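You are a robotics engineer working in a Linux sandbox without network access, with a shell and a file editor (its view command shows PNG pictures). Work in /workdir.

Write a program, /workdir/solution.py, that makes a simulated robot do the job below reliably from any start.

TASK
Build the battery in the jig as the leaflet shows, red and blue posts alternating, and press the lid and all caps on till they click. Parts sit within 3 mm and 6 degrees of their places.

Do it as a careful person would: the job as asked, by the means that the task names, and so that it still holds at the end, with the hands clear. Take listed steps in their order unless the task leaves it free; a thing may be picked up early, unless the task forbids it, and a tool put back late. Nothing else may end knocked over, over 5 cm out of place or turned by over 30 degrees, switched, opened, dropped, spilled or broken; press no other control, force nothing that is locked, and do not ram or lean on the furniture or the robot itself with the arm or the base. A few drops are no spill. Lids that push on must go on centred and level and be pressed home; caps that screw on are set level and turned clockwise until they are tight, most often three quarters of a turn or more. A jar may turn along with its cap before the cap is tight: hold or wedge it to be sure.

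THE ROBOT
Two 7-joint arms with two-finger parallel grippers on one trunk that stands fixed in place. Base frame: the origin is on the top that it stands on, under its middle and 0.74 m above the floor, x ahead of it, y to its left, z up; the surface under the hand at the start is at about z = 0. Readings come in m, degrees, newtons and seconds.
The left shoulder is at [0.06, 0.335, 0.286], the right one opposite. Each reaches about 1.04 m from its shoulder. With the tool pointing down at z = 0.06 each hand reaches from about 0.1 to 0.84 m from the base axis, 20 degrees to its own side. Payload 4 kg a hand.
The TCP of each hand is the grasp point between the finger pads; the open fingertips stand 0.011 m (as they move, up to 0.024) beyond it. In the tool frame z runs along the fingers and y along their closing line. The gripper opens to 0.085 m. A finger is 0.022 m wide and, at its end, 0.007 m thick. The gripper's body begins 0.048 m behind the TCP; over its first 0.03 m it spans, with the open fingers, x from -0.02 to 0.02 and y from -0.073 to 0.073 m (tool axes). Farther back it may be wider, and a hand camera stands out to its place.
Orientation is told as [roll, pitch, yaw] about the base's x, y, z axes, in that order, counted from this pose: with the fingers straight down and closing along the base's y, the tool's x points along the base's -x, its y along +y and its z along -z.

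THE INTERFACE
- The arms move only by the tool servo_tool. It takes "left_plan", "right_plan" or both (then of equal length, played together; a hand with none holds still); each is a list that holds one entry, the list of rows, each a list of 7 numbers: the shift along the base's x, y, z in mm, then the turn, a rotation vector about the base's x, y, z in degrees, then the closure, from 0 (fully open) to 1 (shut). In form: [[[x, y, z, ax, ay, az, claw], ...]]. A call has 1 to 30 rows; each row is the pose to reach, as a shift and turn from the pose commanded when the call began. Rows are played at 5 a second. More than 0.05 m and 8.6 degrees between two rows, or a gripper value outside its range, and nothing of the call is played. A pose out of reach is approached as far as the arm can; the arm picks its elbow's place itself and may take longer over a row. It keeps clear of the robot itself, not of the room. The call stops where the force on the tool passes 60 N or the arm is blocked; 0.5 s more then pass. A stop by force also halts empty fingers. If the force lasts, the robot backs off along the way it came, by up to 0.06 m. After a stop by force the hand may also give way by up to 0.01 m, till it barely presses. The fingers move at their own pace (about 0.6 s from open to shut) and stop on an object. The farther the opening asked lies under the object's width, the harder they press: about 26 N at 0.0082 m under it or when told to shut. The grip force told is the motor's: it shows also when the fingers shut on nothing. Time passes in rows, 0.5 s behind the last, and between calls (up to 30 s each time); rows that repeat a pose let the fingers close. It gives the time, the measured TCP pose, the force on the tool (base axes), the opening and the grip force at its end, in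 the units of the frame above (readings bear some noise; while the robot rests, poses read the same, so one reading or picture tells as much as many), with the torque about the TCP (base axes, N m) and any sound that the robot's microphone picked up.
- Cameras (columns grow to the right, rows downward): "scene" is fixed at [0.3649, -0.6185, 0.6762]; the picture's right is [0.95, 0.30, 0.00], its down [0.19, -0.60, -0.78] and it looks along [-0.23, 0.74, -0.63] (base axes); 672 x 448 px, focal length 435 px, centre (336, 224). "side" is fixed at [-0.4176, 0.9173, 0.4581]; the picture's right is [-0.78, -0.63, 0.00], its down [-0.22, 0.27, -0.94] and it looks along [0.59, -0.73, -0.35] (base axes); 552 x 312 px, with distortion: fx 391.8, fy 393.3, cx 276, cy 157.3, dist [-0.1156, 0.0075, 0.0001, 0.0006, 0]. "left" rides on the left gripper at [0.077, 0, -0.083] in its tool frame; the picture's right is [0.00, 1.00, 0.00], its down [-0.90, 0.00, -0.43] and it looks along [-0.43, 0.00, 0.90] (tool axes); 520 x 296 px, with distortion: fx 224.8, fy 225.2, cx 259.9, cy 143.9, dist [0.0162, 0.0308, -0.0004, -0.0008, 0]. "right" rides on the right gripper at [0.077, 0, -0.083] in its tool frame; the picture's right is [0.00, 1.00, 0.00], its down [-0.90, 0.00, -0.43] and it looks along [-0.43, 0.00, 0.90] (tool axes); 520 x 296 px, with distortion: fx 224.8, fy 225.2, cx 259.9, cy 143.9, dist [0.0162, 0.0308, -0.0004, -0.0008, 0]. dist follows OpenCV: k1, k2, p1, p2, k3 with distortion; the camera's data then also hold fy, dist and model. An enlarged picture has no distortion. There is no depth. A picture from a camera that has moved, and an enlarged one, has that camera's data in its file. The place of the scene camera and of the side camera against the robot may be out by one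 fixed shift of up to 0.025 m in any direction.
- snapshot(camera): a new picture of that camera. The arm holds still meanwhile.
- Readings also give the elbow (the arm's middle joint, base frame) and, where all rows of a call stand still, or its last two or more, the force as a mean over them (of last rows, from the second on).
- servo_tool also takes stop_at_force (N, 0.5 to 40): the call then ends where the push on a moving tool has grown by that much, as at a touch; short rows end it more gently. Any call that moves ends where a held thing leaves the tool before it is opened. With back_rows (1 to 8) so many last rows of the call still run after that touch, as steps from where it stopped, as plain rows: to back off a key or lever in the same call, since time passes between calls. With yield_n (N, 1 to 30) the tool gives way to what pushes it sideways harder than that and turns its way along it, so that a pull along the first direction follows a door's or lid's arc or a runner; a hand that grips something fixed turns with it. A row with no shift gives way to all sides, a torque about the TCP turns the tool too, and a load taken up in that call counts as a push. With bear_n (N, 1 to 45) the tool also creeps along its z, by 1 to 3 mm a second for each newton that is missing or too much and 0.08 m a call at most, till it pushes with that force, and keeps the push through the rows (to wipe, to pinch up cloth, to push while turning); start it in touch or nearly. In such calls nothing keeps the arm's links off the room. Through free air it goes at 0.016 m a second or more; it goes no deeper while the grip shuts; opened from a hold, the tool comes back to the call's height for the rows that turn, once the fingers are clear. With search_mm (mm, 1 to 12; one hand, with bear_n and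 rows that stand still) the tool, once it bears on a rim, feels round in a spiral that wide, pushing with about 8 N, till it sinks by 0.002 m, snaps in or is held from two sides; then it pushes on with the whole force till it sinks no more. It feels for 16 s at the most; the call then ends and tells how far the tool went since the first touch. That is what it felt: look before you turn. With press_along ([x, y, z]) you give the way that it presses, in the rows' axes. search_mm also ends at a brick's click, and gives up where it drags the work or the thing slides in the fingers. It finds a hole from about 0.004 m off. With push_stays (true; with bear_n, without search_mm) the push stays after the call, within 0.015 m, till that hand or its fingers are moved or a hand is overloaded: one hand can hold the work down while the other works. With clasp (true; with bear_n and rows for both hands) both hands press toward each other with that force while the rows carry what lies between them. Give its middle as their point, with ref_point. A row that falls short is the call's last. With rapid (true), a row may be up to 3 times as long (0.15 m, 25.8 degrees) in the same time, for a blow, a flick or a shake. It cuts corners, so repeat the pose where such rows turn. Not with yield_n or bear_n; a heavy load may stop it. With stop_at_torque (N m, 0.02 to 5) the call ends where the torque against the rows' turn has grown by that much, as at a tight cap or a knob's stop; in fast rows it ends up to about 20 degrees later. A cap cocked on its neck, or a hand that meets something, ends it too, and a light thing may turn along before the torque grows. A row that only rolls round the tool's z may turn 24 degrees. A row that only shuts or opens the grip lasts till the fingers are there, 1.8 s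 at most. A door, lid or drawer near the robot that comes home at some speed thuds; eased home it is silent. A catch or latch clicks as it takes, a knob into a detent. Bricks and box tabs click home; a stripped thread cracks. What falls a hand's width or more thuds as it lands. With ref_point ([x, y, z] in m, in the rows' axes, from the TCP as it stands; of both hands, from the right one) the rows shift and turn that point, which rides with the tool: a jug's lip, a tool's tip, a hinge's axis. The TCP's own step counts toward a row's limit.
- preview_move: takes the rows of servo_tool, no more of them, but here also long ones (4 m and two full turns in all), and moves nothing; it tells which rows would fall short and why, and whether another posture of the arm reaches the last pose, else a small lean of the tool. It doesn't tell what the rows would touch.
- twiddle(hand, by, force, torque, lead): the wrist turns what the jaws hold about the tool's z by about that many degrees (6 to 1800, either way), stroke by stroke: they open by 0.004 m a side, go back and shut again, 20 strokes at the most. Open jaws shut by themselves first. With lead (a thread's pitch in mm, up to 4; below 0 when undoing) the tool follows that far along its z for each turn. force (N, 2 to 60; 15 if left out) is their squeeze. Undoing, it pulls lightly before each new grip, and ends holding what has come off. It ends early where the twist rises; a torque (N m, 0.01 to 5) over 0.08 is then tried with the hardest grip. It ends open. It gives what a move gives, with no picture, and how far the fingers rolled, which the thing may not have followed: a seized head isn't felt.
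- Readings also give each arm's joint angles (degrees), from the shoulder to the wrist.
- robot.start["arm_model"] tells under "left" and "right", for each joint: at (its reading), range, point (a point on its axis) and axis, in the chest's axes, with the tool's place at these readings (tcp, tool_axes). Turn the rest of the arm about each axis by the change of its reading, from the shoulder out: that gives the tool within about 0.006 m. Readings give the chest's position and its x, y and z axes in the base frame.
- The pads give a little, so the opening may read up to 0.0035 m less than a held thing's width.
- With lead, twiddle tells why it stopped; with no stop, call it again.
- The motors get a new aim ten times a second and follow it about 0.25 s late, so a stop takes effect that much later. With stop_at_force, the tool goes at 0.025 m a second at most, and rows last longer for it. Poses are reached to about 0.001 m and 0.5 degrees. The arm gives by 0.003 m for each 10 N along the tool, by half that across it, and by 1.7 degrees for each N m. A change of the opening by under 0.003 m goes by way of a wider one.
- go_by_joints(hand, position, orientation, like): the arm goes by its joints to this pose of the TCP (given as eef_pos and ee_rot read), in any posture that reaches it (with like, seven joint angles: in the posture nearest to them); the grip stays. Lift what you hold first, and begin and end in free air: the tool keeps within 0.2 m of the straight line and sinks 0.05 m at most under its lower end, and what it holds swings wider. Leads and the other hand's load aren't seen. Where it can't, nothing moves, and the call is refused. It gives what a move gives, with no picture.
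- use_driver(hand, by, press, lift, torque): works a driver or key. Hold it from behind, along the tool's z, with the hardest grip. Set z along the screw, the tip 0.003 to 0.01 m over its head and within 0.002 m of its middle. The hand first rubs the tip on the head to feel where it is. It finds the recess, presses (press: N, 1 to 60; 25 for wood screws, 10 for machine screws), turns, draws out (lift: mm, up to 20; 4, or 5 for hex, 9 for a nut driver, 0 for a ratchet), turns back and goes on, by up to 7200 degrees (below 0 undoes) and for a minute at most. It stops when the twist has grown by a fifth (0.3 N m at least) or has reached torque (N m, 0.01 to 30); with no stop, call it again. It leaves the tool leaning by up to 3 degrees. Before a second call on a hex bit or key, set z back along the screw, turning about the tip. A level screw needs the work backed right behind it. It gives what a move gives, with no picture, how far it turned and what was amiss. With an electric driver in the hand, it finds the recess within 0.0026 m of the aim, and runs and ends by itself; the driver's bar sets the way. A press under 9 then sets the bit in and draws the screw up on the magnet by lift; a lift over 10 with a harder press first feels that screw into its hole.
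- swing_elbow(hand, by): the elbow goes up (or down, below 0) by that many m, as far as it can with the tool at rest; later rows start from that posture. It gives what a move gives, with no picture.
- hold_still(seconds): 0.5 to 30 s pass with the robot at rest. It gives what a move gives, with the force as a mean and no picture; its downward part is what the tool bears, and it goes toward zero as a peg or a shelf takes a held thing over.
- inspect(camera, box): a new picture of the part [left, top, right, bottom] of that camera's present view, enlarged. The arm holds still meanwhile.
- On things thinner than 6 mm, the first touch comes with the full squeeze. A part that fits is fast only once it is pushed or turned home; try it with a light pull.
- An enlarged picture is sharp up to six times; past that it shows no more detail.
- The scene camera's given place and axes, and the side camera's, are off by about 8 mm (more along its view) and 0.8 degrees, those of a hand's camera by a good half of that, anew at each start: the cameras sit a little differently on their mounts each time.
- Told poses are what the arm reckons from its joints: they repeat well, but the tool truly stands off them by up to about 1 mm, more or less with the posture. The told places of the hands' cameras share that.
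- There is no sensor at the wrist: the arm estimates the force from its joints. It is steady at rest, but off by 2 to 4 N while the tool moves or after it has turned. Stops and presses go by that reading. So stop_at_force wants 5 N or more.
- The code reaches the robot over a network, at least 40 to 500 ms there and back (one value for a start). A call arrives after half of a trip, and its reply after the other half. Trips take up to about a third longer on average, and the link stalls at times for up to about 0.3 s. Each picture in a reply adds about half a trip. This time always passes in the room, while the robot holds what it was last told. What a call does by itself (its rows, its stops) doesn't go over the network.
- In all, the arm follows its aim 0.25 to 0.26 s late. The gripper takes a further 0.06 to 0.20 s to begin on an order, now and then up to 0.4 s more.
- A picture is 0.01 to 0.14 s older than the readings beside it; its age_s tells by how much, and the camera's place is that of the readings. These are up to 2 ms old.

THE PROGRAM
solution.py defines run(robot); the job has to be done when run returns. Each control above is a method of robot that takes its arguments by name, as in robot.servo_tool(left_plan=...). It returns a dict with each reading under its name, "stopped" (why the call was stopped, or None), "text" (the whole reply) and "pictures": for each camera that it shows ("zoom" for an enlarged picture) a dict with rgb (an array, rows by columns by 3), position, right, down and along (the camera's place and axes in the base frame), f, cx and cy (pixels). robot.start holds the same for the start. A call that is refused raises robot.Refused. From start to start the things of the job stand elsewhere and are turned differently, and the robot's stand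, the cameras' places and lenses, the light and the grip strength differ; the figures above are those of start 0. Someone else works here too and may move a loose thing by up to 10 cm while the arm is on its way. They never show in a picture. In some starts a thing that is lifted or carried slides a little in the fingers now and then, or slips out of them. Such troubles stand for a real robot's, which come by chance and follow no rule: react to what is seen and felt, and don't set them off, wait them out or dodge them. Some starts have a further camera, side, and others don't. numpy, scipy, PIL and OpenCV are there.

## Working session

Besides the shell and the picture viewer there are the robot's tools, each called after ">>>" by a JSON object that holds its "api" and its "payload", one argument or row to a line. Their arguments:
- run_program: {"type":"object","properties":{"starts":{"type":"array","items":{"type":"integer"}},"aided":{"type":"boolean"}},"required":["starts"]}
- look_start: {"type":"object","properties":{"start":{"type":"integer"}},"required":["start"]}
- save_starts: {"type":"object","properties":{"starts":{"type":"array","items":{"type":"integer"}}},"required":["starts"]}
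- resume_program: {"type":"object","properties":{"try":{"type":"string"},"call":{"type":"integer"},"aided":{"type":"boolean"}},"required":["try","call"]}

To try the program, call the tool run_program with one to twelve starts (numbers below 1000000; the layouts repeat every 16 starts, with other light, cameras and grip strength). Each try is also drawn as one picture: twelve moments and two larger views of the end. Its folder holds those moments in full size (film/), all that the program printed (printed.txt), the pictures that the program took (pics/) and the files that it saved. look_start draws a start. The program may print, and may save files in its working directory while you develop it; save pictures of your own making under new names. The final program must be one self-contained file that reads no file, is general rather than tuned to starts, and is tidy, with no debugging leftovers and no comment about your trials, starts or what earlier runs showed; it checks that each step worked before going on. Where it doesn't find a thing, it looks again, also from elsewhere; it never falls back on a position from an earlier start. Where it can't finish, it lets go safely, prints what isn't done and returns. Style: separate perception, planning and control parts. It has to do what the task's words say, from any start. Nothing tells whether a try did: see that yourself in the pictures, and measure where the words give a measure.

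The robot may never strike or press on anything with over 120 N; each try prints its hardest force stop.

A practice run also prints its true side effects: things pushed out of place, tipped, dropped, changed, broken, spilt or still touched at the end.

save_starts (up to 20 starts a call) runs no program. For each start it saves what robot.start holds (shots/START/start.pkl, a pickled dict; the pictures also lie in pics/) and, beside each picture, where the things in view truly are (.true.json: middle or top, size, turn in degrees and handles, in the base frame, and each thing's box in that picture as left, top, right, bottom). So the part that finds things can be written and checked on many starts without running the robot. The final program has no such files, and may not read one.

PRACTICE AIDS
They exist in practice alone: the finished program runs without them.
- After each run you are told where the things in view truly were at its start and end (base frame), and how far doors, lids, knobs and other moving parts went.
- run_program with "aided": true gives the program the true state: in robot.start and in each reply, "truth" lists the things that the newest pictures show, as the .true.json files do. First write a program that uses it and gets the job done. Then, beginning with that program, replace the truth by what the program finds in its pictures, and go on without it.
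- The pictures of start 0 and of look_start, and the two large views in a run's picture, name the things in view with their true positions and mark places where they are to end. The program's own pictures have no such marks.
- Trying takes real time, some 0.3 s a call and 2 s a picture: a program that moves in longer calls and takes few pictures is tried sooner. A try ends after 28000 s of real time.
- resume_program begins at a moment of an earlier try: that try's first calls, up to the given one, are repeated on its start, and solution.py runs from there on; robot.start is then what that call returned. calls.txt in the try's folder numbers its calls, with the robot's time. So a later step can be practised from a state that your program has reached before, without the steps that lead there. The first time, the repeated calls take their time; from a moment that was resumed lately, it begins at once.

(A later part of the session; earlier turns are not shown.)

```bash
cd /workdir && cat src/e_control.py src/f_job.py
```

```text
# ======================================================================================================
# Control
# ======================================================================================================

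FINGERS_DOWN = np.diag([-1.0, 1.0, -1.0])


class Trouble(Exception):
    """A step did not go as planned."""


class Lost(Trouble):
    """A part is not where it was believed to be."""

    def __init__(self, part, how):
        super().__init__(f'a {part.kind.name} {how}')
        self.part = part


class Arm:
    """The motions and readings of one arm."""

    def __init__(self, robot, side):
        self.robot, self.side = robot, side
        axes = robot.start['arm_model'][side]['point']
        self.chain = Chain(np.add(robot.start['chest position'], [*axes[0][:2], axes[1][2]]))
        self.read(robot.start)
        self.camera = Camera(robot.start['pictures'][side], self.tool)
        self.opening = OPEN
        self.load, self.hold = None, None
        self.shunned, self.clicks = [], 0

    def read(self, reply):
        position, angles, elbow, self.joints, self.force, self.width = (
            reply[f'{self.side}_{name}']
            for name in ('eef_pos', 'ee_rot', 'elbow', 'joint angles', 'ft_force', 'grip_width'))
        self.tool = frame(position, Rotation.from_euler('xyz', angles, degrees=True).as_matrix() @ FINGERS_DOWN)
        self.elbow = np.array(elbow)
        return reply

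    @property
    def posture(self):
        return self.chain.posture(self.tool, self.chain.outward * self.joints[6] / 2)

    def hand(self):
        """The boxes of the hand and of what it holds, in the tool's frame."""
        boxes = hand_boxes(min(self.width, OPEN), 0.0)
        return np.concatenate([boxes, placed(self.hold, self.load.kind.boxes)]) if self.load else boxes

    def body(self, pieces=None):
        return self.chain.body(self.tool, self.hand()[:pieces], self.elbow)

    def play(self, poses, **options):
        turns = Rotation.from_matrix(poses[:, :3, :3] @ self.tool[:3, :3].T).as_rotvec(degrees=True)
        closure = max(1 - self.opening / OPEN, 0)
        rows = np.c_[(poses[:, :3, 3] - self.tool[:3, 3]) / MM, turns, np.full(len(poses), closure)]
        reply = self.read(self.robot.servo_tool(**{f'{self.side}_plan': [rows.tolist()]}, **options))
        self.clicks += any(sound in str(reply.get('heard')) for sound in ('snap', 'click'))
        if self.load:
            self.load.pose = self.tool @ self.hold
            if self.width < 3 * MM:
                part, self.load = self.load, None
                raise Lost(part, 'has slipped out of the fingers')
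        return reply

    def follow(self, way):
        """Moves along closely spaced poses, with a gentle start and end."""
        stride = 0.035 if self.load else 0.044
        effort = np.r_[0, np.cumsum(np.maximum(distance(way[1:], way[:-1]) / stride,
                                               turn_between(way[1:], way[:-1]) / 7.5) + 1e-9)]
        ends = np.linspace(0, effort[-1], int(effort[-1] / 22) + 2)
        for first, last in zip(ends, ends[1:]):
            count = int(last - first) + 1
            marks = first + (last - first) * np.r_[(np.arange(count) + 0.5) / count, 1, 1]
            reply = self.play(way[np.minimum(np.searchsorted(effort, marks), len(way) - 1)])
            if reply['stopped'] or 'out of reach' in reply['text']:
                raise Trouble(f"the {self.side} arm was held up: {reply['stopped'] or 'out of reach'}")
            if last < ends[-1]:
                self.raise_elbow()

    def glide(self, pose):
        self.follow(between(self.tool, pose, np.linspace(0, 1, 200)))

    def feel(self, *poses, force=6.0, then_down=0.0):
        """Moves slowly through some poses, and on downwards more slowly still. Tells whether a touch ended that."""
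        rows = []
        for a, b in zip((self.tool, *poses), poses):
            count = min(int(distance(a, b) / (5 * MM) + turn_between(a, b) / 4) + 1, 16 // len(poses))
            rows += list(between(a, b, np.arange(1, count + 1) / count))
        last = rows[-1] if rows else self.tool
        rows += [moved(last, -down * UP) for down in np.linspace(0, then_down, int(then_down / (1.6 * MM)) + 2)[1:]]
        reply = self.play(np.array(rows), stop_at_force=force)
        if 'out of reach' in reply['text']:
            raise Trouble(f'the {self.side} arm cannot reach that far')
        return bool(reply['stopped'])

    def feel_round(self, force):
        """Bears down and feels round for the hole or the post."""
        self.play(np.array([self.tool] * 3), bear_n=force, search_mm=4, press_along=[0, 0, -1])

    def set_fingers(self, opening):
        self.opening = opening
        self.play(np.array([self.tool] * 2))

    def let_go(self, opening):
        self.load = None
        self.set_fingers(opening)

    def raise_elbow(self, beyond=30):
        """Brings the elbow back to the top where it has wandered."""
        if abs(self.joints[2]) > beyond and self.posture[1] > 8:
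            self.read(self.robot.swing_elbow(hand=self.side, by=0.3))

    def unwind(self, pose):
        """Goes by the joints to the standard posture for a pose."""
        posture, sense = self.chain.posture(pose), self.chain.outward
        like = np.insert(posture * [-sense, 1, 1, sense, 1, sense], 2, 0.0)
        angles = Rotation.from_matrix(pose[:3, :3] @ FINGERS_DOWN).as_euler('xyz', degrees=True)
        self.read(self.robot.go_by_joints(hand=self.side, position=pose[:3, 3].tolist(),
                                          orientation=angles.tolist(), like=like.tolist()))

    def picture(self, point=None, radius=None):
        """The hand camera's whole view, or the part of it round a point."""
        half = middle = self.camera.size / 2
        if point is not None:
            (pixel,), (depth,) = self.camera.pixels(self.tool, point[None])
            ratio = norm(point - self.camera.lens(self.tool)[:3, 3]) / depth
            half = middle * np.clip(radius * ratio * self.camera.focal / depth / middle[1], 1 / 6, 1)
            middle = np.clip(pixel, half, self.camera.size - half)
        corners = np.rint(np.r_[middle - half, middle + half]).astype(int)
        return self.robot.inspect(camera=self.side, box=corners.tolist())['pictures']['zoom']


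class Pilot:
    """Moves the two arms round the things on the bench and round each other."""

    HIGH = 0.36

    def __init__(self, robot, bench):
        self.robot, self.bench = robot, bench
        self.arms = [Arm(robot, 'left'), Arm(robot, 'right')]
        self.busy = self.arms[0]

    def other(self, arm):
        return self.arms[arm is self.arms[0]]

    def space(self, arm, *without, parked=True):
        """The arm's room, with the other arm parked or as it stands."""
        other = self.other(arm)
        body = other.chain.body(other.chain.parked(), OPEN_HAND) if parked else other.body()
        obstacles = np.concatenate([self.bench.boxes(arm.load, other.load, *without), self.bench.fence(), body])
        return Space(arm.chain, obstacles, arm.posture, arm.shunned)

    def spaces(self, *without):
        return [self.space(arm, *without) for arm in self.arms]

    def get_ready(self):
        for arm in self.arms:
            if arm.tool[2, 3] < self.HIGH:
                arm.glide(moved(arm.tool, (self.HIGH - arm.tool[2, 3]) * UP))
            if arm.joints[1] > 0:
                arm.raise_elbow()
        for arm in self.arms:
            if abs(arm.joints[2]) > 30 or arm.chain.slack(arm.posture) < 0:
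                arm.unwind(arm.chain.parked(-arm.chain.outward * np.clip(arm.joints[6], -120, 120)))

    def go(self, arm, goal):
        for last_try in (False, True):
            way = self.space(arm, parked=False).route(goal, arm.hand())
            if way is None:
                raise Trouble(f'the {arm.side} arm finds no way')
            try:
                arm.follow(way)
                return arm.raise_elbow()
            except Trouble as trouble:
                if last_try or 'out of reach' not in str(trouble):
                    raise
                arm.raise_elbow(beyond=5)

    def park(self, arm):
        goal = arm.chain.parked(-np.clip(arm.posture[5], -150, 150))
        if distance(arm.tool, goal) > 0.01:
            self.go(arm, goal)

    def travel(self, arm, goal):
        """Takes an arm to a pose; the other one first parks if it is anywhere near the way."""
        chain, other = arm.chain, self.other(arm)
        elbows, tools = chain.forward(np.linspace(arm.posture, chain.posture(goal), 12))
        swept = np.concatenate([chain.links(elbows, tools), placed(tools, arm.hand())], 1)
        if gaps(swept, other.body()[len(COLUMN):], 0.15).min() < 0.15:
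            self.park(other)
        self.busy = arm
        self.go(arm, goal)

    @contextlib.contextmanager
    def visit(self, arm, tool, start):
        """Takes an arm to the start of its work at a tool pose. On trouble it draws back there and shuns that pose."""
        arrived = False
        try:
            self.travel(arm, start)
            arrived = True
            yield
        except Trouble as trouble:
            if not isinstance(trouble, Lost):
                arm.shunned.append(tool)
            if arrived and distance(arm.tool, start) > 5 * MM:
                arm.glide(start)
            raise

    def look(self, arm, point=None, radius=None):
        robot = np.concatenate([arm.body(len(FINGERS)), self.other(arm).body()])
        return View(arm.picture(point, radius), arm.camera, arm.tool, robot)
# ======================================================================================================
# The job
# ======================================================================================================

class Scout:
    """Finds the things on the bench with the hands' cameras."""

    CLOSE = 0.035

    def __init__(self, pilot, bench):
        self.pilot, self.bench = pilot, bench
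        self.last_seen = []

    def sweep(self, radius=0.34):
        """Wide views from an arc round each arm's base."""
        views = []
        for arm in self.pilot.arms:
            roll = -120 * np.sign(arm.posture[5])
            tools = arm.chain.hovering(np.arange(-84, 109, 24) * arm.chain.outward, radius, Pilot.HIGH, 25, roll)
            for tool in tools[self.pilot.space(arm).clearance(tools, OPEN_HAND, 0.02) > 0.01]:
                self.pilot.travel(arm, tool)
                views.append(self.pilot.look(arm))
        return views

    def study(self, targets):
        """Takes enlarged views of each target from several sides."""
        pilot = self.pilot
        while wanting := [target for target in targets if len(target.views) < target.wanted]:
            offers = []
            for arm in pilot.arms:
                boxes = np.concatenate([self.bench.boxes(), pilot.other(arm).body()])
                value, tool, shown = best_viewpoint(pilot.space(arm), arm.camera, wanting, boxes)
                offers.append((value * (1 if arm is pilot.busy else 0.3), arm, tool, shown))
            value, arm, tool, shown = max(offers, key=lambda offer: offer[0])
            if not shown:
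                return
            pilot.travel(arm, tool)
            for target in shown:
                target.views.append(pilot.look(arm, target.point, target.radius))

    def calibrate(self, case, views):
        """Finds where the case is and, from that, how the cameras are turned on their mounts."""
        for reach in (8 * MM, 3 * MM):
            pose = level(case.pose[:3, 3] * [1, 1, 0], heading(case.pose))
            found = fit(CASE.shape, pose, views, np.concatenate([MAST, placed(pose, JIG)]), reach, ON_BENCH,
                        cameras=[arm.camera for arm in self.pilot.arms])
            case.pose = found.pose
        if found.support < 0.6:
            raise Trouble('the cameras do not agree on the case')

    def survey(self):
        """Finds the fixtures and the parts."""
        bench, views = self.bench, self.sweep()
        for arm in self.pilot.arms:
            own = [view for view in views if view.camera is arm.camera]
            balance_colours(own)
            if mount_by_fingers(own, arm.width) < 0.6:
                raise Trouble(f'the {arm.side} camera does not see its fingers')
        case = bench.add(CASE, find_case(views).pose)
        self.calibrate(case, views)
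        self.add_marked(views)
        for group in bench.all(GROUP):
            if group.pose[2, 3] > 3 * MM and angle_between(group.pose[:3, 2], UP) < 10:
                slot = bench.add(RACK_SLOT, level(group.pose[:3, 3] * [1, 1, 0], heading(group.pose)))
                group.pose = slot.pose @ shift(z=RACK_FLOOR * MM)
        for kind in (LINK_TRAY, CAP_TRAY):
            found = best_fit(kind.shape, Overhead(views).places(kind.shape), views, bench.boxes(), 6 * MM,
                             freedom=ON_BENCH)
            if found.support > 0.6:
                bench.add(kind, found.pose)
        rims = [Target(apply(case.pose, [0, 0, 0.08]), 0.1, camera=arm.camera) for arm in self.pilot.arms]
        spots = self.new_spots(views, [])
        targets = [Target(spot.point, self.CLOSE) for spot in spots]
        self.study(targets + rims)
        views += [view for target in rims for view in target.views]
        self.calibrate(case, views)
        case.pose = label_to_front(case.pose, views, MAST)
        self.add_small(spots, targets)
        self.collect(views, spots)

    def add_marked(self, views):
        bench = self.bench
        for kind in filter(bench.lacks, (LEAFLET, GROUP, LID)):
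            for found in find_marked(kind, views, bench.in_sight(), bench.boxes()):
                if bench.lacks(kind):
                    bench.add(kind, settled(kind, found.pose))

    def new_spots(self, views, examined):
        """The likeliest spots for the lacking small parts."""
        bench, spots = self.bench, []
        for tint in ('yellow', 'red', 'blue'):
            if lacking := sum(kind.count - len(bench.all(kind)) for kind in SMALL_PARTS if tint in kind.marks):
                rated = [(spot.votes - 5 * away, spot) for spot in find_spots(views, tint, bench.in_sight(), 0.9)
                         if (away := min(norm(thing.middle - spot.point) for thing in bench.things)) < 0.5
                         and all(other.tint != tint or norm(other.point - spot.point) > 0.012 for other in examined)]
                spots += [spot for _, spot in sorted(rated, key=lambda pair: -pair[0])[:lacking]]
        return spots

    def add_small(self, spots, targets):
        bench = self.bench
        for spot, target in zip(spots, targets):
            kinds = [kind for kind in SMALL_PARTS if spot.tint in kind.marks]
            kind, found = find_small(kinds, spot, target.views, bench.in_sight(), bench.boxes())
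            if found.support > 0.6 and bench.lacks(kind):
                bench.add(kind, settled(kind, found.pose))

    def collect(self, views, examined=()):
        """Adds the lacking parts that show in some wide views."""
        self.add_marked(views)
        for _ in range(3):
            spots = self.new_spots(views, examined)
            targets = [Target(spot.point, self.CLOSE) for spot in spots]
            self.study(targets)
            self.add_small(spots, targets)
            examined = [*examined, *spots]

    def forget(self, part):
        self.bench.things.remove(part)
        self.last_seen.append(part.middle)

    def search(self, kind):
        """Looks round the places where parts were lost, and all over the bench while none of this kind is known."""
        while self.last_seen:
            point = self.last_seen.pop()
            low, high = bounds(self.bench.boxes())
            under = ((low < point) & (high > point))[:, :2].all(1) & (high[:, 2] < 0.14)
            target = Target(np.r_[point[:2], high[under, 2].max(initial=0)], 0.15)
            self.study([target])
            self.collect(target.views)
        for radius in (0.42, 0.28, 0.5):
            if not self.bench.loose(kind):
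                self.collect(self.sweep(radius))
        if not self.bench.loose(kind):
            raise Hopeless(f'no {kind.name} is to be seen')

    def refit(self, arm, thing, poses, freedom, about=None):
        """Fits a thing anew in one picture from where the hand is. Tells whether it shows near one of the poses."""
        shape = thing.kind.shape
        view = self.pilot.look(arm, thing.middle, shape.radius + 0.012)
        found = best_fit(shape, poses, [view], self.bench.screens(thing), 5 * MM, freedom=freedom, about=about)
        if found.support > 0.6:
            thing.pose = found.pose
        return found.support > 0.6

    def check(self, arm, part, *other_poses):
        """Makes sure that a part lies before the hand as believed."""
        if not self.refit(arm, part, [part.pose, *other_poses], spread(6, 6, 0.3, 3, 3, 10)):
            raise Lost(part, 'is not where it was')
        part.pose = settled(part.kind, part.pose)

    def check_hold(self, arm):
        """Finds how the part lies in the fingers; it may have slid or turned between them."""
        part, pinch = arm.load, arm.tool @ shift(z=fingertip(arm.width) - 4 * MM)
        freedom = spread(2, 1, 2, 1.5, 8, 1.5)
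        if not self.refit(arm, part, [part.pose], freedom, pinch):
            x, z, turned = np.mgrid[-8:9:4, -8:9:4, -30:31:10].reshape(3, -1)
            slid = pinch @ shift(x * MM, 0, z * MM) @ turn('y', turned) @ inverse(pinch) @ part.pose
            if not self.refit(arm, part, slid, freedom, pinch):
                return False
        arm.hold = inverse(arm.tool) @ part.pose
        return True

    def check_base(self, arm, base):
        """Tells the motion by which the case or the lid seems off its believed pose, as this arm now stands."""
        seen = copy.copy(base)
        self.refit(arm, base, [base.pose], spread(3, 3, 0.5, 0.05, 0.05, 2))
        seen.pose, base.pose = base.pose, seen.pose
        return seen.pose @ inverse(base.pose)


class Hopeless(Exception):
    """The job cannot be carried on."""


class Fitter:
    """Brings the parts to their seats."""

    STEPS = 24
    EASY, AWKWARD = 8.0, 16.0

    def __init__(self, pilot, scout, bench):
        self.pilot, self.scout, self.bench = pilot, scout, bench
        self.detours = None

    def fill(self, seat):
        self.detours = None
        for _ in range(self.STEPS):
            try:
                if self.advance(seat):
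                    return
            except (Trouble, self.pilot.robot.Refused) as trouble:
                print(f'{seat.name}: {trouble}')
                self.detours = None
                if isinstance(trouble, Lost):
                    self.scout.forget(trouble.part)
        raise Hopeless(f'the {seat.name} does not go in')

    def advance(self, seat):
        """Takes the next step towards filling a seat, by how things now stand. Tells whether it is filled."""
        kind, place = seat.kind, self.bench.place_of(seat)
        for arm in self.pilot.arms:
            if arm.load:
                return self.deliver(arm, seat)
        self.scout.search(kind)
        part = min(self.bench.loose(kind), key=lambda part: distance(part.pose, place))
        sideways, height, turned = part.offset(place)
        if sideways > 2.8 * MM or turned > 8 or height > (kind.rise - 4 * MM if kind.press else 2.8 * MM):
            return self.fetch(seat)
        if kind.press and not part.clicked:
            return self.press(part, place)
        part.fitted = True
        return True

    def ways(self, seat, detours):
        """The ways straight to a seat, or also those by a new grip on the bench."""
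        kind, place, spaces = seat.kind, self.bench.place_of(seat), self.pilot.spaces()
        if not detours:
            return Ways(kind, [place], spaces)
        self.detours = self.detours or Ways(kind, [place, *resting_poses(kind, self.bench, spaces)], spaces)
        return self.detours

    def fetch(self, seat):
        """Picks up the part that is easiest to bring to a seat."""
        for detours, step, good in ((False, 15, self.EASY), (True, 15, self.AWKWARD), (True, 5, np.inf)):
            ways, grips = self.ways(seat, detours), grips_for(seat.kind, step)
            move = min((best_move(self.pilot.spaces(part), part, grips, ways.onward)
                        for part in self.bench.loose(seat.kind)), key=lambda move: move.cost)
            if move.cost < good:
                return self.take(self.pilot.arms[move.arm], move.part, move.tool, move.width)
        raise Hopeless(f'no hand gets at a {seat.kind.name}')

    def take(self, arm, part, tool, width):
        grip = inverse(part.pose) @ tool
        arm.opening = wide = width + 2 * finger_spare(self.pilot.space(arm, part), tool, width)
        with self.pilot.visit(arm, tool, tool @ BACK):
            self.scout.check(arm, part)
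            planned, tool = tool, part.pose @ grip
            if distance(planned, tool) > 6 * MM or turn_between(planned, tool) > 8:
                return
            arm.feel(tool @ shift(z=-0.025), tool)
            if distance(arm.tool, tool) > 2.5 * MM:
                raise Trouble('the fingers met something on their way to the part')
            arm.set_fingers(0.0)
            if abs(arm.width - width) > 3.5 * MM:
                arm.set_fingers(wide)
                raise Trouble('the fingers did not close on the part as planned')
            arm.load, arm.hold = part, inverse(arm.tool) @ part.pose
            if arm.feel(moved(tool, (part.kind.rise + HOVER) * UP), force=20.0):
                arm.let_go(wide)
                raise Trouble('the part does not come up')

    def deliver(self, arm, seat):
        """Takes the held part to its seat, or to the bench for a new grip."""
        for detours, good in ((False, self.EASY), (True, np.inf)):
            cost, k, tool = self.ways(seat, detours).place(self.pilot.space(arm), arm.hold, arm.width)
            if cost < good:
                return self.put(arm, tool, None if k else self.bench.all(seat.base)[0])
        raise Hopeless(f'the {seat.kind.name} cannot be set down as it is held')

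    def put(self, arm, tool, base):
        part, kind, goal = arm.load, arm.load.kind, tool @ arm.hold
        with self.pilot.visit(arm, tool, moved(tool, (kind.rise + HOVER) * UP)):
            if not self.scout.check_hold(arm) and base:
                raise Trouble('the part does not show in the fingers as it should')
            if base:
                goal = self.scout.check_base(arm, base) @ goal
            planned, tool = tool, goal @ inverse(arm.hold)
            if distance(planned, tool) > 6 * MM or turn_between(planned, tool) > 6:
                return
            clicks = arm.clicks
            self.lower(arm, tool, base)
            if base and kind.press:
                arm.feel(force=kind.press, then_down=0.02)
            part.clicked = arm.clicks > clicks
            spare = finger_spare(self.pilot.space(arm), arm.tool, arm.width)
            arm.let_go(arm.width + 2 * np.clip(spare, 2.5 * MM, 4.5 * MM))
        arm.glide(arm.tool @ BACK)
        self.scout.check(arm, part, goal)

    def lower(self, arm, tool, base):
        """Lowers the held part till it bears, and makes sure that it has entered its seat."""
        rise = arm.load.kind.rise
        if not arm.feel(moved(tool, (rise + HOVER / 2) * UP), moved(tool, rise * UP)):
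            arm.feel(moved(tool, (rise - 2 * MM) * UP), moved(tool, 3 * MM * UP), then_down=0.012)
        if base and arm.tool[2, 3] - tool[2, 3] > 8 * MM:
            arm.feel_round(10.0)
        if arm.tool[2, 3] - tool[2, 3] > 8 * MM:
            raise Trouble('the part came down on something')

    def press(self, part, place):
        """Presses a part home with the shut fingertips."""
        move = best_move(self.pilot.spaces(part), part, pokes_for(part.kind))
        if move.cost == np.inf:
            raise Hopeless(f'no hand can press the {part.kind.name}')
        arm = self.pilot.arms[move.arm]
        arm.opening, clicks = 0.0, arm.clicks
        with self.pilot.visit(arm, move.tool, move.tool @ BACK):
            arm.feel(move.tool, force=part.kind.press + 8, then_down=0.02)
            part.pose = moved(part.pose, (arm.tool[2, 3] - move.tool[2, 3] + MM) * UP)
            part.clicked = arm.clicks > clicks
        arm.glide(move.tool @ BACK)
        self.scout.check(arm, part, place)


def run(robot):
    bench = Bench()
    pilot = Pilot(robot, bench)
    scout = Scout(pilot, bench)
    fitter = Fitter(pilot, scout, bench)
    to_do = leaflet_steps()
    try:
        pilot.get_ready()
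        scout.survey()
        while to_do:
            fitter.fill(to_do[0])
            to_do.pop(0)
    except (Hopeless, Trouble, robot.Refused) as reason:
        print(f'Stopped: {reason}. Not done: {", ".join(seat.name for seat in to_do)}.')
    for arm in pilot.arms:
        pilot.park(arm)
```

```bash
cd /workdir && cat src/c_perception.py
```

```text
# ======================================================================================================
# Perception
# ======================================================================================================

HUES = {'yellow': (48, 21), 'red': (2, 16), 'blue': (220, 24), 'green': (122, 32)}
CONTRASTS = {'yellow': (3, 1, -4), 'red': (2, -1, -1), 'blue': (-3, -1, 4), 'green': (-1, 2, -1), 'black': (-1, -1, -1)}
TINTED = 0.35


def tint_of(rgb, tint):
    """How strongly pixels show a colour."""
    hue, saturation, value = np.moveaxis(cv2.cvtColor(rgb, cv2.COLOR_RGB2HSV), -1, 0)
    if tint == 'black':
        return 100 / (value + 70)
    middle, width = HUES[tint]
    glare = np.maximum(value / 180, 1) ** 2
    return saturation * glare * value / (value + 10) * np.clip((width + 5 - np.abs(wrap(hue - middle))) / 5, 0, 1)


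def told_pose(picture):
    u, _, vt = np.linalg.svd(np.c_[picture['right'], picture['down'], picture['along']])
    return frame(picture['position'], u @ vt)


class Camera:
    """A hand's camera. Its mount is the shift and turn, about the TCP, by which it sits off its told place."""

    def __init__(self, picture, tool):
        self.on_tool = inverse(tool) @ told_pose(picture)
        self.focal, self.centre = picture['f'], np.array([picture['cx'], picture['cy']])
        self.size = np.array(picture['rgb'].shape[1::-1])
        self.mount, self.gain = np.zeros(6), np.ones(3)

    def lens(self, tools):
        return tools @ motion(self.mount) @ self.on_tool

    def pixels(self, tools, points):
        """Where the points show from each tool pose, and how far ahead of the lens they are."""
        poses = self.lens(tools)
        local = (points - poses[..., None, :3, 3]) @ poses[..., :3, :3]
        depth = np.maximum(local[..., 2:], MM)
        return local[..., :2] / depth * self.focal + self.centre, depth[..., 0]


class View:
    """One picture without distortion, with the boxes of the robot as it stood."""

    def __init__(self, picture, camera, tool, robot):
        self.rgb, self.camera, self.tool, self.robot = picture['rgb'], camera, tool, robot
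        self.on_tool = inverse(tool) @ told_pose(picture)
        self.focal, self.centre = picture['f'], np.array([picture['cx'], picture['cy']]) - 0.5
        self.size = np.array(self.rgb.shape[1::-1])

    @property
    def pose(self):
        return self.tool @ motion(self.camera.mount) @ self.on_tool

    @property
    def eye(self):
        return self.pose[:3, 3]

    def smooth(self):
        return cv2.GaussianBlur((self.rgb * self.camera.gain).astype(np.float32), (0, 0), 0.8)

    def clear(self):
        """A coarse mask of where the robot does not stand in the picture."""
        columns, rows = np.meshgrid(*[np.arange(2, size + 4, 4.0) for size in self.size])
        ends = self.eye + self.rays(np.c_[columns.ravel(), rows.ravel()])
        return ~blocked(ends, self.eye, self.robot, 3 * MM).any(0).reshape(rows.shape)

    def clear_at(self, pixels):
        inside = np.clip(pixels, 2, self.size - 3)
        cells = (inside // 4).astype(int)
        return (inside == pixels).all(-1) & self.clear[cells[..., 1], cells[..., 0]]

    def mask(self, tint):
        return (tint_of(self.smooth(), tint) > TINTED).astype(np.uint8)

    def project(self, points):
        local = apply(inverse(self.pose), points)
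        return local[..., :2] / np.maximum(local[..., 2:], 1e-6) * self.focal + self.centre

    def rays(self, pixels):
        return unit(np.c_[(pixels - self.centre) / self.focal, np.ones(len(pixels))] @ self.pose[:3, :3].T)

    def colours(self, points):
        return cv2.remap(self.smooth(), self.project(points).astype(np.float32), None, cv2.INTER_LINEAR)

    def pixel_size(self, point):
        return norm(point - self.eye) / self.focal

    def shows(self, points, boxes, margin=2):
        """Which points lie in the picture with neither the robot nor one of the boxes before them."""
        pixels = self.project(points)
        shown = ((pixels > margin) & (pixels < self.size - 1 - margin)).all(-1)
        if shown.any():
            boxes, points = np.concatenate([boxes, self.robot]), points[shown]
            middle = points.mean(0)
            boxes = boxes[blocked(middle, self.eye, boxes, norm(points - middle).max() + 2 * MM)[:, 0]]
            shown[shown] = ~blocked(points, self.eye, boxes).any(0)
        return shown


# ---- Fitting a shape to the edges in pictures ---------------------------------------------------------

def match_edges(shape, pose, view, boxes, reach):
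    """The shape's visible edge points, their outward directions, and how far out the picture has each edge.

    That offset is nan where no edge is within reach.
    """
    points, outward, tints = shape.edges(apply(inverse(pose), view.eye))
    points, outward = apply(pose, points), outward @ pose[:3, :3].T
    pixel = view.pixel_size(apply(pose, shape.middle))
    reach = max(reach, 2 * pixel)
    step = max(pixel / 2, reach / 24)
    shown = view.shows(points, boxes, reach / pixel + 4)
    points, outward, tints = points[shown], outward[shown], tints[shown]
    if not len(points):
        return points, outward, np.zeros(0)
    offsets = np.arange(-round(reach / step) - 5, round(reach / step) + 6) * step
    line = points[:, None] + offsets[:, None] * outward[:, None]
    along = np.cross(outward, unit(view.eye - points))[:, None] * 3 * step
    profile = (view.colours(line - along) + view.colours(line) + view.colours(line + along)) / 3
    offsets, fall = offsets[5:-5], profile[:, 4:-6] - profile[:, 6:-4]
    slope, score = norm(fall), np.ones(fall.shape[:2])
    for tint in set(tints) - {''}:
        strength = tint_of(profile[tints == tint], tint)
        slope[tints == tint] = np.maximum(fall[tints == tint] @ unit(CONTRASTS[tint]), 0)
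        score[tints == tint] = 1.5 * np.clip((strength[:, :-10] - strength[:, 10:]) / 0.3, 0, 1)
    score *= slope / (slope + 6 + 0.06 * profile[:, 5:-5].mean(-1))
    score[:, 1:-1] *= (slope[:, 1:-1] >= slope[:, 2:]) & (slope[:, 1:-1] > slope[:, :-2])
    score[:, [0, -1]] = 0
    rows, best = np.arange(len(points)), (score * np.exp(-(offsets / reach) ** 2))[:, 1:-1].argmax(1) + 1
    before, peak, after = slope[rows, best - 1], slope[rows, best], slope[rows, best + 1]
    found = offsets[best] + step / 2 * (before - after) / np.minimum(before + after - 2 * peak, -1e-6)
    return points, outward, np.where(score[rows, best] > 0.25, found, np.nan)


def spread(*values):
    """How far a fit may move: along x, y and z in mm, then about them in degrees."""
    return np.r_[np.multiply(values[:3], MM), np.radians(values[3:])]


ANY_WAY = spread(10, 10, 10, 20, 20, 20)
ON_BENCH = spread(30, 30, 0.5, 0.05, 0.05, 20)


@dataclass
class Fit:
    pose: np.ndarray
    support: float


def fit(shape, pose, views, boxes, reach, freedom=ANY_WAY, about=None, cameras=()):
    """Moves a pose till the shape's edges lie on those in the views; support is the share that then do.

    The freedom is told in the frame `about`. Each view may shift a little, as the arm's readings do, and the
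    cameras named may turn on their mounts.
    """
    about = frame(apply(pose, shape.middle)) if about is None else about
    pixels = [view.pixel_size(about[:3, 3]) for view in views]
    play = [np.full(3, 0.2 * MM + 2e-3 * norm(view.eye - about[:3, 3])) for view in views]
    if len(views) == 1:
        play[0][:] = 1e-6
    prior = np.concatenate([freedom, *play, np.full(3 * len(cameras), np.radians(0.6))]) ** -2.0
    state = np.concatenate([np.zeros(6 + 3 * len(views))] + [camera.mount[3:] for camera in cameras])
    mounts = {camera: slice(len(state) - 3 * k - 3, len(state) - 3 * k) for k, camera in enumerate(cameras[::-1])}
    start, support = pose, 0.0
    for reach in np.geomspace(reach, 0.6 * MM, 2 + int(1.7 * np.log2(reach / MM + 1))):
        slopes, misses, scales, weights, looked = [], [], [], [], 0
        for k, view in enumerate(views):
            own = slice(6 + 3 * k, 9 + 3 * k)
            points, outward, miss = match_edges(shape, moved(pose, state[own]), view, boxes, reach)
            looked += len(miss)
            found = np.isfinite(miss)
            points, outward = points[found], outward[found]
            slope = np.zeros((len(points), len(state)))
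            slope[:, :6], slope[:, own] = edge_slopes(points, outward, about), outward
            if view.camera in mounts:
                slope[:, mounts[view.camera]] = -edge_slopes(points, outward, view.tool)[:, 3:]
            slopes.append(slope)
            misses.append(miss[found])
            scales.append(np.full(len(points), max(reach / 3, 0.8 * pixels[k])))
            weights.append(np.full(len(points), 100 / max(len(miss), 100)))
        slope, miss, scale, weight = map(np.concatenate, (slopes, misses, scales, weights))
        change = np.zeros(len(state))
        for slackness in (3, 2, 1.5, 1, 1):
            weighted = slope.T * weight / scale ** 2 / (1 + ((miss - slope @ change) / scale / slackness) ** 2) ** 2
            change = np.linalg.solve(weighted @ slope + np.diag(prior), weighted @ miss - prior * state)
        state += change
        pose = about @ motion(state) @ inverse(about) @ start
        for camera, own in mounts.items():
            camera.mount[3:] = state[own]
        support = (np.abs(miss - slope @ change) < 1.5 * scale).sum() / max(looked, 30)
    return Fit(pose, support)


def edge_slopes(points, outward, about):
    """How fast edge points move outward for shifts and turns in the given frame."""
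    return np.c_[outward @ about[:3, :3], np.cross(points - about[:3, 3], outward) @ about[:3, :3]]


def best_fit(shape, poses, views, boxes, reach, keep=3, **options):
    """The best of the fits that begin at the most promising of the poses."""
    def promise(pose):
        misses = np.concatenate([match_edges(shape, pose, view, boxes, reach)[2] for view in views])
        return np.nansum(np.exp(-(2 * misses / reach) ** 2)) / max(len(misses), 30)

    poses = sorted(poses, key=promise)[-keep:] if len(poses) > keep else poses
    return max((fit(shape, pose, views, boxes, reach, **options) for pose in poses), key=lambda f: f.support)


def balance_colours(views):
    """Sets a camera's gains so that the bench and the floor, which fill most of its wide views, are grey."""
    pixels = np.concatenate([view.rgb[::4, ::4].reshape(-1, 3) for view in views]).astype(float)
    views[0].camera.gain = 175 / np.median(pixels[pixels.sum(1) > np.median(pixels.sum(1))], axis=0)


def mount_by_fingers(views, width):
    """Shifts a camera on its mount till the open fingers, the same in all its wide views, are where they show."""
    view = copy.copy(views[0])
    view.rgb, view.robot = np.percentile([other.rgb for other in views], 70, axis=0), NOTHING
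    tried = np.array(list(itertools.product(range(-20, 21, 5), range(-20, 21, 5), (-12, 0, 12)))) * MM
    found = best_fit(pads(width), moved(view.tool, tried @ view.pose[:3, :3].T), [view], NOTHING, 5 * MM,
                     freedom=spread(20, 20, 20, 0.01, 0.01, 0.01), about=view.tool)
    view.camera.mount[:3] -= (inverse(view.tool) @ found.pose)[:3, 3]
    return found.support


# ---- Finding the fixtures in wide views ---------------------------------------------------------------

class Overhead:
    """The bench as if seen from straight above, put together from wide views."""

    CELL = 3 * MM

    def __init__(self, views):
        self.views = views
        self.grid = np.stack(np.meshgrid(np.arange(-32, 224), np.arange(-320, 320), 0, indexing='ij'),
                             -1)[:, :, 0] * self.CELL

    def mean(self, height, measure):
        points, total, count = self.grid + height * UP, 0.0, 1.0
        for view in self.views:
            seen = view.clear_at(view.project(points))
            total, count = total + measure(view.colours(points)) * seen, count + seen
        return total / count

    def patch(self, tint, height, size):
        """The middle of the largest patch of a colour."""
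        strength = cv2.GaussianBlur(self.mean(height, lambda rgb: tint_of(rgb, tint) > TINTED) ** 3,
                                    (0, 0), size / self.CELL)
        return self.grid.reshape(-1, 3)[strength.argmax()]

    def edges(self, height):
        """Edges at that height, as complex numbers whose angle is twice the edge's direction."""
        def measure(rgb):
            light = np.log(rgb + 20)
            square = ((cv2.Sobel(light, -1, 0, 1) * 1j - cv2.Sobel(light, -1, 1, 0)) ** 2).sum(-1)
            return square / (np.abs(square) + 0.3)
        return self.mean(height, measure)

    def places(self, shape, count=8):
        """The poses on the bench at which the shape's level top edges best meet those that are seen."""
        s = shape.samples
        s = s[(np.abs(s[:, 5]) < 0.01) & (np.maximum(s[:, 8], s[:, 11]) > 0.3)]
        heights = s[:, 2].round(3)
        spectra = {height: fft2(self.edges(height).astype(np.complex64)) for height in set(heights)}
        found = []
        for yaw in np.arange(0, 360, 1.5):
            cells = np.rint(apply(turn('z', yaw), s[:, :3]) / self.CELL).astype(int)
            directions = ((s[:, 3] + 1j * s[:, 4]) * np.exp(1j * np.radians(yaw))) ** 2
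            product = 0
            for height, spectrum in spectra.items():
                template = np.zeros_like(spectrum)
                np.add.at(template, tuple(cells[heights == height, :2].T), directions[heights == height])
                product = product + spectrum * fft2(template).conj()
            score = ifft2(product).real
            found.append((score.max(), level(self.grid.reshape(-1, 3)[score.argmax()], yaw)))
        return distinct([pose for _, pose in sorted(found, key=lambda f: -f[0])], count,
                        lambda a, b: distance(a, b) < 0.02 and turn_between(a, b) < 8)


def distinct(items, count, alike):
    """The first so many items of which no two are alike."""
    kept = []
    for item in items:
        if len(kept) < count and not any(alike(item, other) for other in kept):
            kept.append(item)
    return kept


def find_case(views):
    """The green case, to a few mm."""
    middle = Overhead(views).patch('green', 0.07, 0.03)
    poses = [level(middle, yaw) for yaw in range(-90, 90, 10)]
    return best_fit(CASE.shape, poses, views, MAST, 0.02, freedom=spread(30, 30, 5, 0.05, 0.05, 20))


def label_to_front(pose, views, boxes):
    """The case's pose, turned so that the wall with the red and the blue mark is its front."""
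    def evidence(case):
        votes = [0.0]
        for view, tint in itertools.product(views, CASE.marks):
            point = case.mark(tint)[None]
            if angle_between(view.eye - point[0], -case.pose[:3, 0]) < 82 and view.shows(point, boxes)[0]:
                colour = view.colours(point[None])
                votes.append((tint_of(colour, tint) - tint_of(colour, 'green')).item())
        return np.mean(votes)
    return max((Thing(CASE, pose @ turn('z', yaw)) for yaw in (0, 180)), key=evidence).pose


# ---- Finding the parts by their colours ---------------------------------------------------------------

@dataclass(eq=False)
class Spot:
    """A place where the rays to patches of one colour meet."""

    tint: str
    point: np.ndarray
    votes: float


def patches(view, tint, known):
    """The pixels of each patch of a colour that none of the known things accounts for."""
    mask = view.mask(tint)
    for thing in known:
        if angle_between(thing.middle - view.eye, view.pose[:3, 2]) < 60:
            rim_width = 1 + round(1.5 * MM / view.pixel_size(thing.middle))
            for solid in thing.kind.shape.solids:
                if solid.tint == tint:
                    hull = cv2.convexHull(np.rint(view.project(apply(thing.pose, solid.vertices))).astype(np.int32))
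                    cv2.polylines(cv2.fillConvexPoly(mask, hull, 0), [hull], True, 0, 2 * rim_width)
    count, labels, stats, _ = cv2.connectedComponentsWithStats(mask)
    return [np.argwhere(labels == k)[:, ::-1] for k in range(1, count) if stats[k, cv2.CC_STAT_AREA] > 7]


def meeting(eyes_a, rays_a, eyes_b, rays_b):
    """Where pairs of rays come closest, and by how much they miss each other."""
    cosine = (rays_a * rays_b).sum(1)
    on_a, on_b = ((rays * (eyes_b - eyes_a)).sum(1) for rays in (rays_a, rays_b))
    sine2 = np.maximum(1 - cosine ** 2, 1e-9)
    a = eyes_a + ((on_a - cosine * on_b) / sine2)[:, None] * rays_a
    b = eyes_b + ((cosine * on_a - on_b) / sine2)[:, None] * rays_b
    return (a + b) / 2, np.where(sine2 > 0.02, norm(a - b), np.inf)


def find_spots(views, tint, known, least=1.55):
    """Spots of a colour, about as large as a cap or a link; those on which most views agree come first."""
    screens = np.concatenate([MAST[2:]] + [thing.boxes() for thing in known if thing.kind is LEAFLET])
    sightings = np.array([np.r_[view.eye, view.rays(pixels.mean(0)[None])[0], len(pixels) / view.focal ** 2]
                          for view in views for pixels in patches(view, tint, known)
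                          if view.clear_at(pixels).mean() > 0.8]).reshape(-1, 7)
    sightings = sightings[sightings[:, 5] < -0.3]
    floor = sightings[:, :3] - sightings[:, 3:6] * (sightings[:, 2:3] - 0.012) / sightings[:, 5:6]
    free = ~blocked(floor, sightings[:, :3], screens).any(0)
    eyes, rays, sizes = np.split(sightings[free], [3, 6], axis=1)
    first, second = np.triu_indices(len(rays), 1)
    points, miss = meeting(eyes[first], rays[first], eyes[second], rays[second])
    points = np.r_[points[(miss < 7 * MM) & (points[:, 2] > -0.008) & (points[:, 2] < 0.14)], floor[free]]
    ways = points[:, None] - eyes
    areas = sizes[:, 0] * (norm(ways) / MM) ** 2
    votes = np.maximum(1 - (norm(np.cross(ways, rays)) / (8 * MM)) ** 2, 0) * (areas > 50) * (areas < 2500)
    spots = []
    while votes.size and votes.sum(1).max() > least:
        k = votes.sum(1).argmax()
        across = (np.eye(3) - rays[:, :, None] * rays[:, None]) * votes[k, :, None, None]
        pull = np.linalg.solve(across.sum(0) + 0.01 * np.eye(3), np.einsum('nij,nj->i', across, ways[k]))
        spots.append(Spot(tint, points[k] - pull, votes[k].sum()))
        votes[:, votes[k] > 0] = 0
    return spots


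def marked_poses(kind, red, blue):
    """The poses that put a kind's red and blue marks on two points, the upright one first."""
    def axes(a, b):
        return frame((a + b) / 2, pointing(b - a, UP))

    marks = [np.multiply(kind.marks[tint], MM) for tint in ('red', 'blue')]
    if abs(norm(blue - red) - norm(marks[1] - marks[0])) > 7 * MM:
        return []
    poses = axes(red, blue) @ turn('z', sorted(range(-120, 121, 15), key=abs)) @ inverse(axes(*marks))
    return [pose for pose in poses if apply(pose, kind.shape.vertices)[:, 2].min() > -0.2 * kind.shape.radius]


def find_marked(kind, views, known, boxes):
    """The fits of the things of a kind that have a red and a blue mark, the best first."""
    fits = []
    for red, blue in itertools.product(*[find_spots(views, tint, known) for tint in ('red', 'blue')]):
        if poses := marked_poses(kind, red.point, blue.point):
            near = [view for view in views if view.clear_at(view.project((red.point + blue.point) / 2))]
            if kind is not LEAFLET:
                fits.append(best_fit(kind.shape, poses, near or views, boxes, 6 * MM))
            elif abs(red.point[2] + blue.point[2] - 2 * kind.marks['red'][2] * MM) < 0.025:
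                pose = level(poses[0][:3, 3] * [1, 1, 0], heading(poses[0]))
                fits.append(fit(kind.shape, pose, views, boxes, 8 * MM, ON_BENCH))
    fits = sorted((found for found in fits if found.support > 0.66), key=lambda found: -found.support)
    return distinct(fits, kind.count, lambda a, b: distance(a.pose, b.pose) < 0.015)


def outline(view, spot, known, boxes):
    """Rows of a direction across the line of sight and how far the patch at the spot reaches that way."""
    sight, pixel = spot.point - view.eye, view.pixel_size(spot.point)
    found = patches(view, spot.tint, known)
    near = [(norm(pixels - view.project(spot.point)) * pixel < 14 * MM).sum() for pixels in found]
    if max(near, default=0) * (pixel / MM) ** 2 < 40:
        return np.zeros((0, 4))
    rays = view.rays(found[np.argmax(near)])
    points = rays * (sight @ sight / (rays @ sight))[:, None] - sight
    directions = ALL_ROUND[:, :3, 0] @ pointing(sight, view.pose[:3, 0]).T
    farthest = points[(points @ directions.T).argmax(0)]
    free = view.shows(spot.point + farthest + 3 * MM * directions - 0.02 * unit(sight), boxes)
    return np.c_[directions, (farthest * directions).sum(1)][free]


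def outlined_poses(kind, point, outlines):
    """The poses of a small part that explain its outlines best; each of them may be shifted a little."""
    directions, extents = np.split(np.concatenate(outlines), [3], axis=1)
    slopes = np.c_[directions, block_diag(*[rows[:, :3] for rows in outlines])]
    solver = np.linalg.solve(slopes.T @ slopes + np.diag([0.01] * 3 + [1.0] * 3 * len(outlines)), slopes.T)
    yaw, pitch, roll = np.mgrid[0:360:15, 0:181:15, 0:1 if kind.round else 180:15].reshape(3, -1)
    turns = (turn('z', yaw) @ turn('y', pitch) @ turn('x', roll))[:, :3, :3]
    vertices = turns @ kind.shape.vertices.T
    misses = extents.T - (directions @ vertices).max(2)
    shifts = misses @ solver.T
    sunk = np.maximum(-(point[2] + shifts[:, 2] + vertices[:, 2].min(1)) - 3 * MM, 0)
    order = np.argsort(np.abs(misses - shifts @ slopes.T).mean(1) + 0.2 * sunk)
    best = distinct(order[:300], 4, lambda a, b: np.abs(misses[a] - misses[b]).mean() < 0.3 * MM)
    return list(frame(point + shifts[best, :3], turns[best]))


def find_small(kinds, spot, views, known, boxes):
    """The kind of small part that fits the close views of a spot best, and its fit."""
    nearby = [other for other in find_spots(views, spot.tint, known) if norm(other.point - spot.point) < 0.02]
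    spot = max(nearby + [spot], key=lambda other: other.votes)
    outlines = [rows for view in views if len(rows := outline(view, spot, known, boxes)) > 8]
    choices = list(itertools.combinations(outlines, 2)) + [outlines] * (len(outlines) > 2)
    return max(((kind, fit(kind.shape, pose, views, boxes, 3 * MM))
                for kind in kinds for choice in choices for pose in outlined_poses(kind, spot.point, choice)),
               key=lambda found: found[1].support, default=(None, Fit(None, 0.0)))


def settled(kind, pose):
    """The pose made truly level, and set on the bench, where it is nearly so."""
    if kind.round and abs(pose[2, 2]) < 0.99:
        pose = pose @ turn('z', np.degrees(np.arctan2(-pose[2, 1], -pose[2, 0])))
    ups = np.concatenate([(pose @ kind.spins)[:, :3, :3] @ rest[2, :3] for rest in kind.rests])
    up = ups[ups[:, 2].argmax()]
    if angle_between(up, UP) < np.degrees(1.8 * MM / min(kind.shape.radius, 0.06)):
        middle = frame(apply(pose, kind.shape.middle))
        pose = middle @ motion(np.r_[0, 0, 0, np.cross(up, UP)]) @ inverse(middle) @ pose
    lowest = apply(pose, kind.shape.vertices)[:, 2].min()
    return moved(pose, -lowest * UP) if lowest < 2.5 * MM else pose
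```

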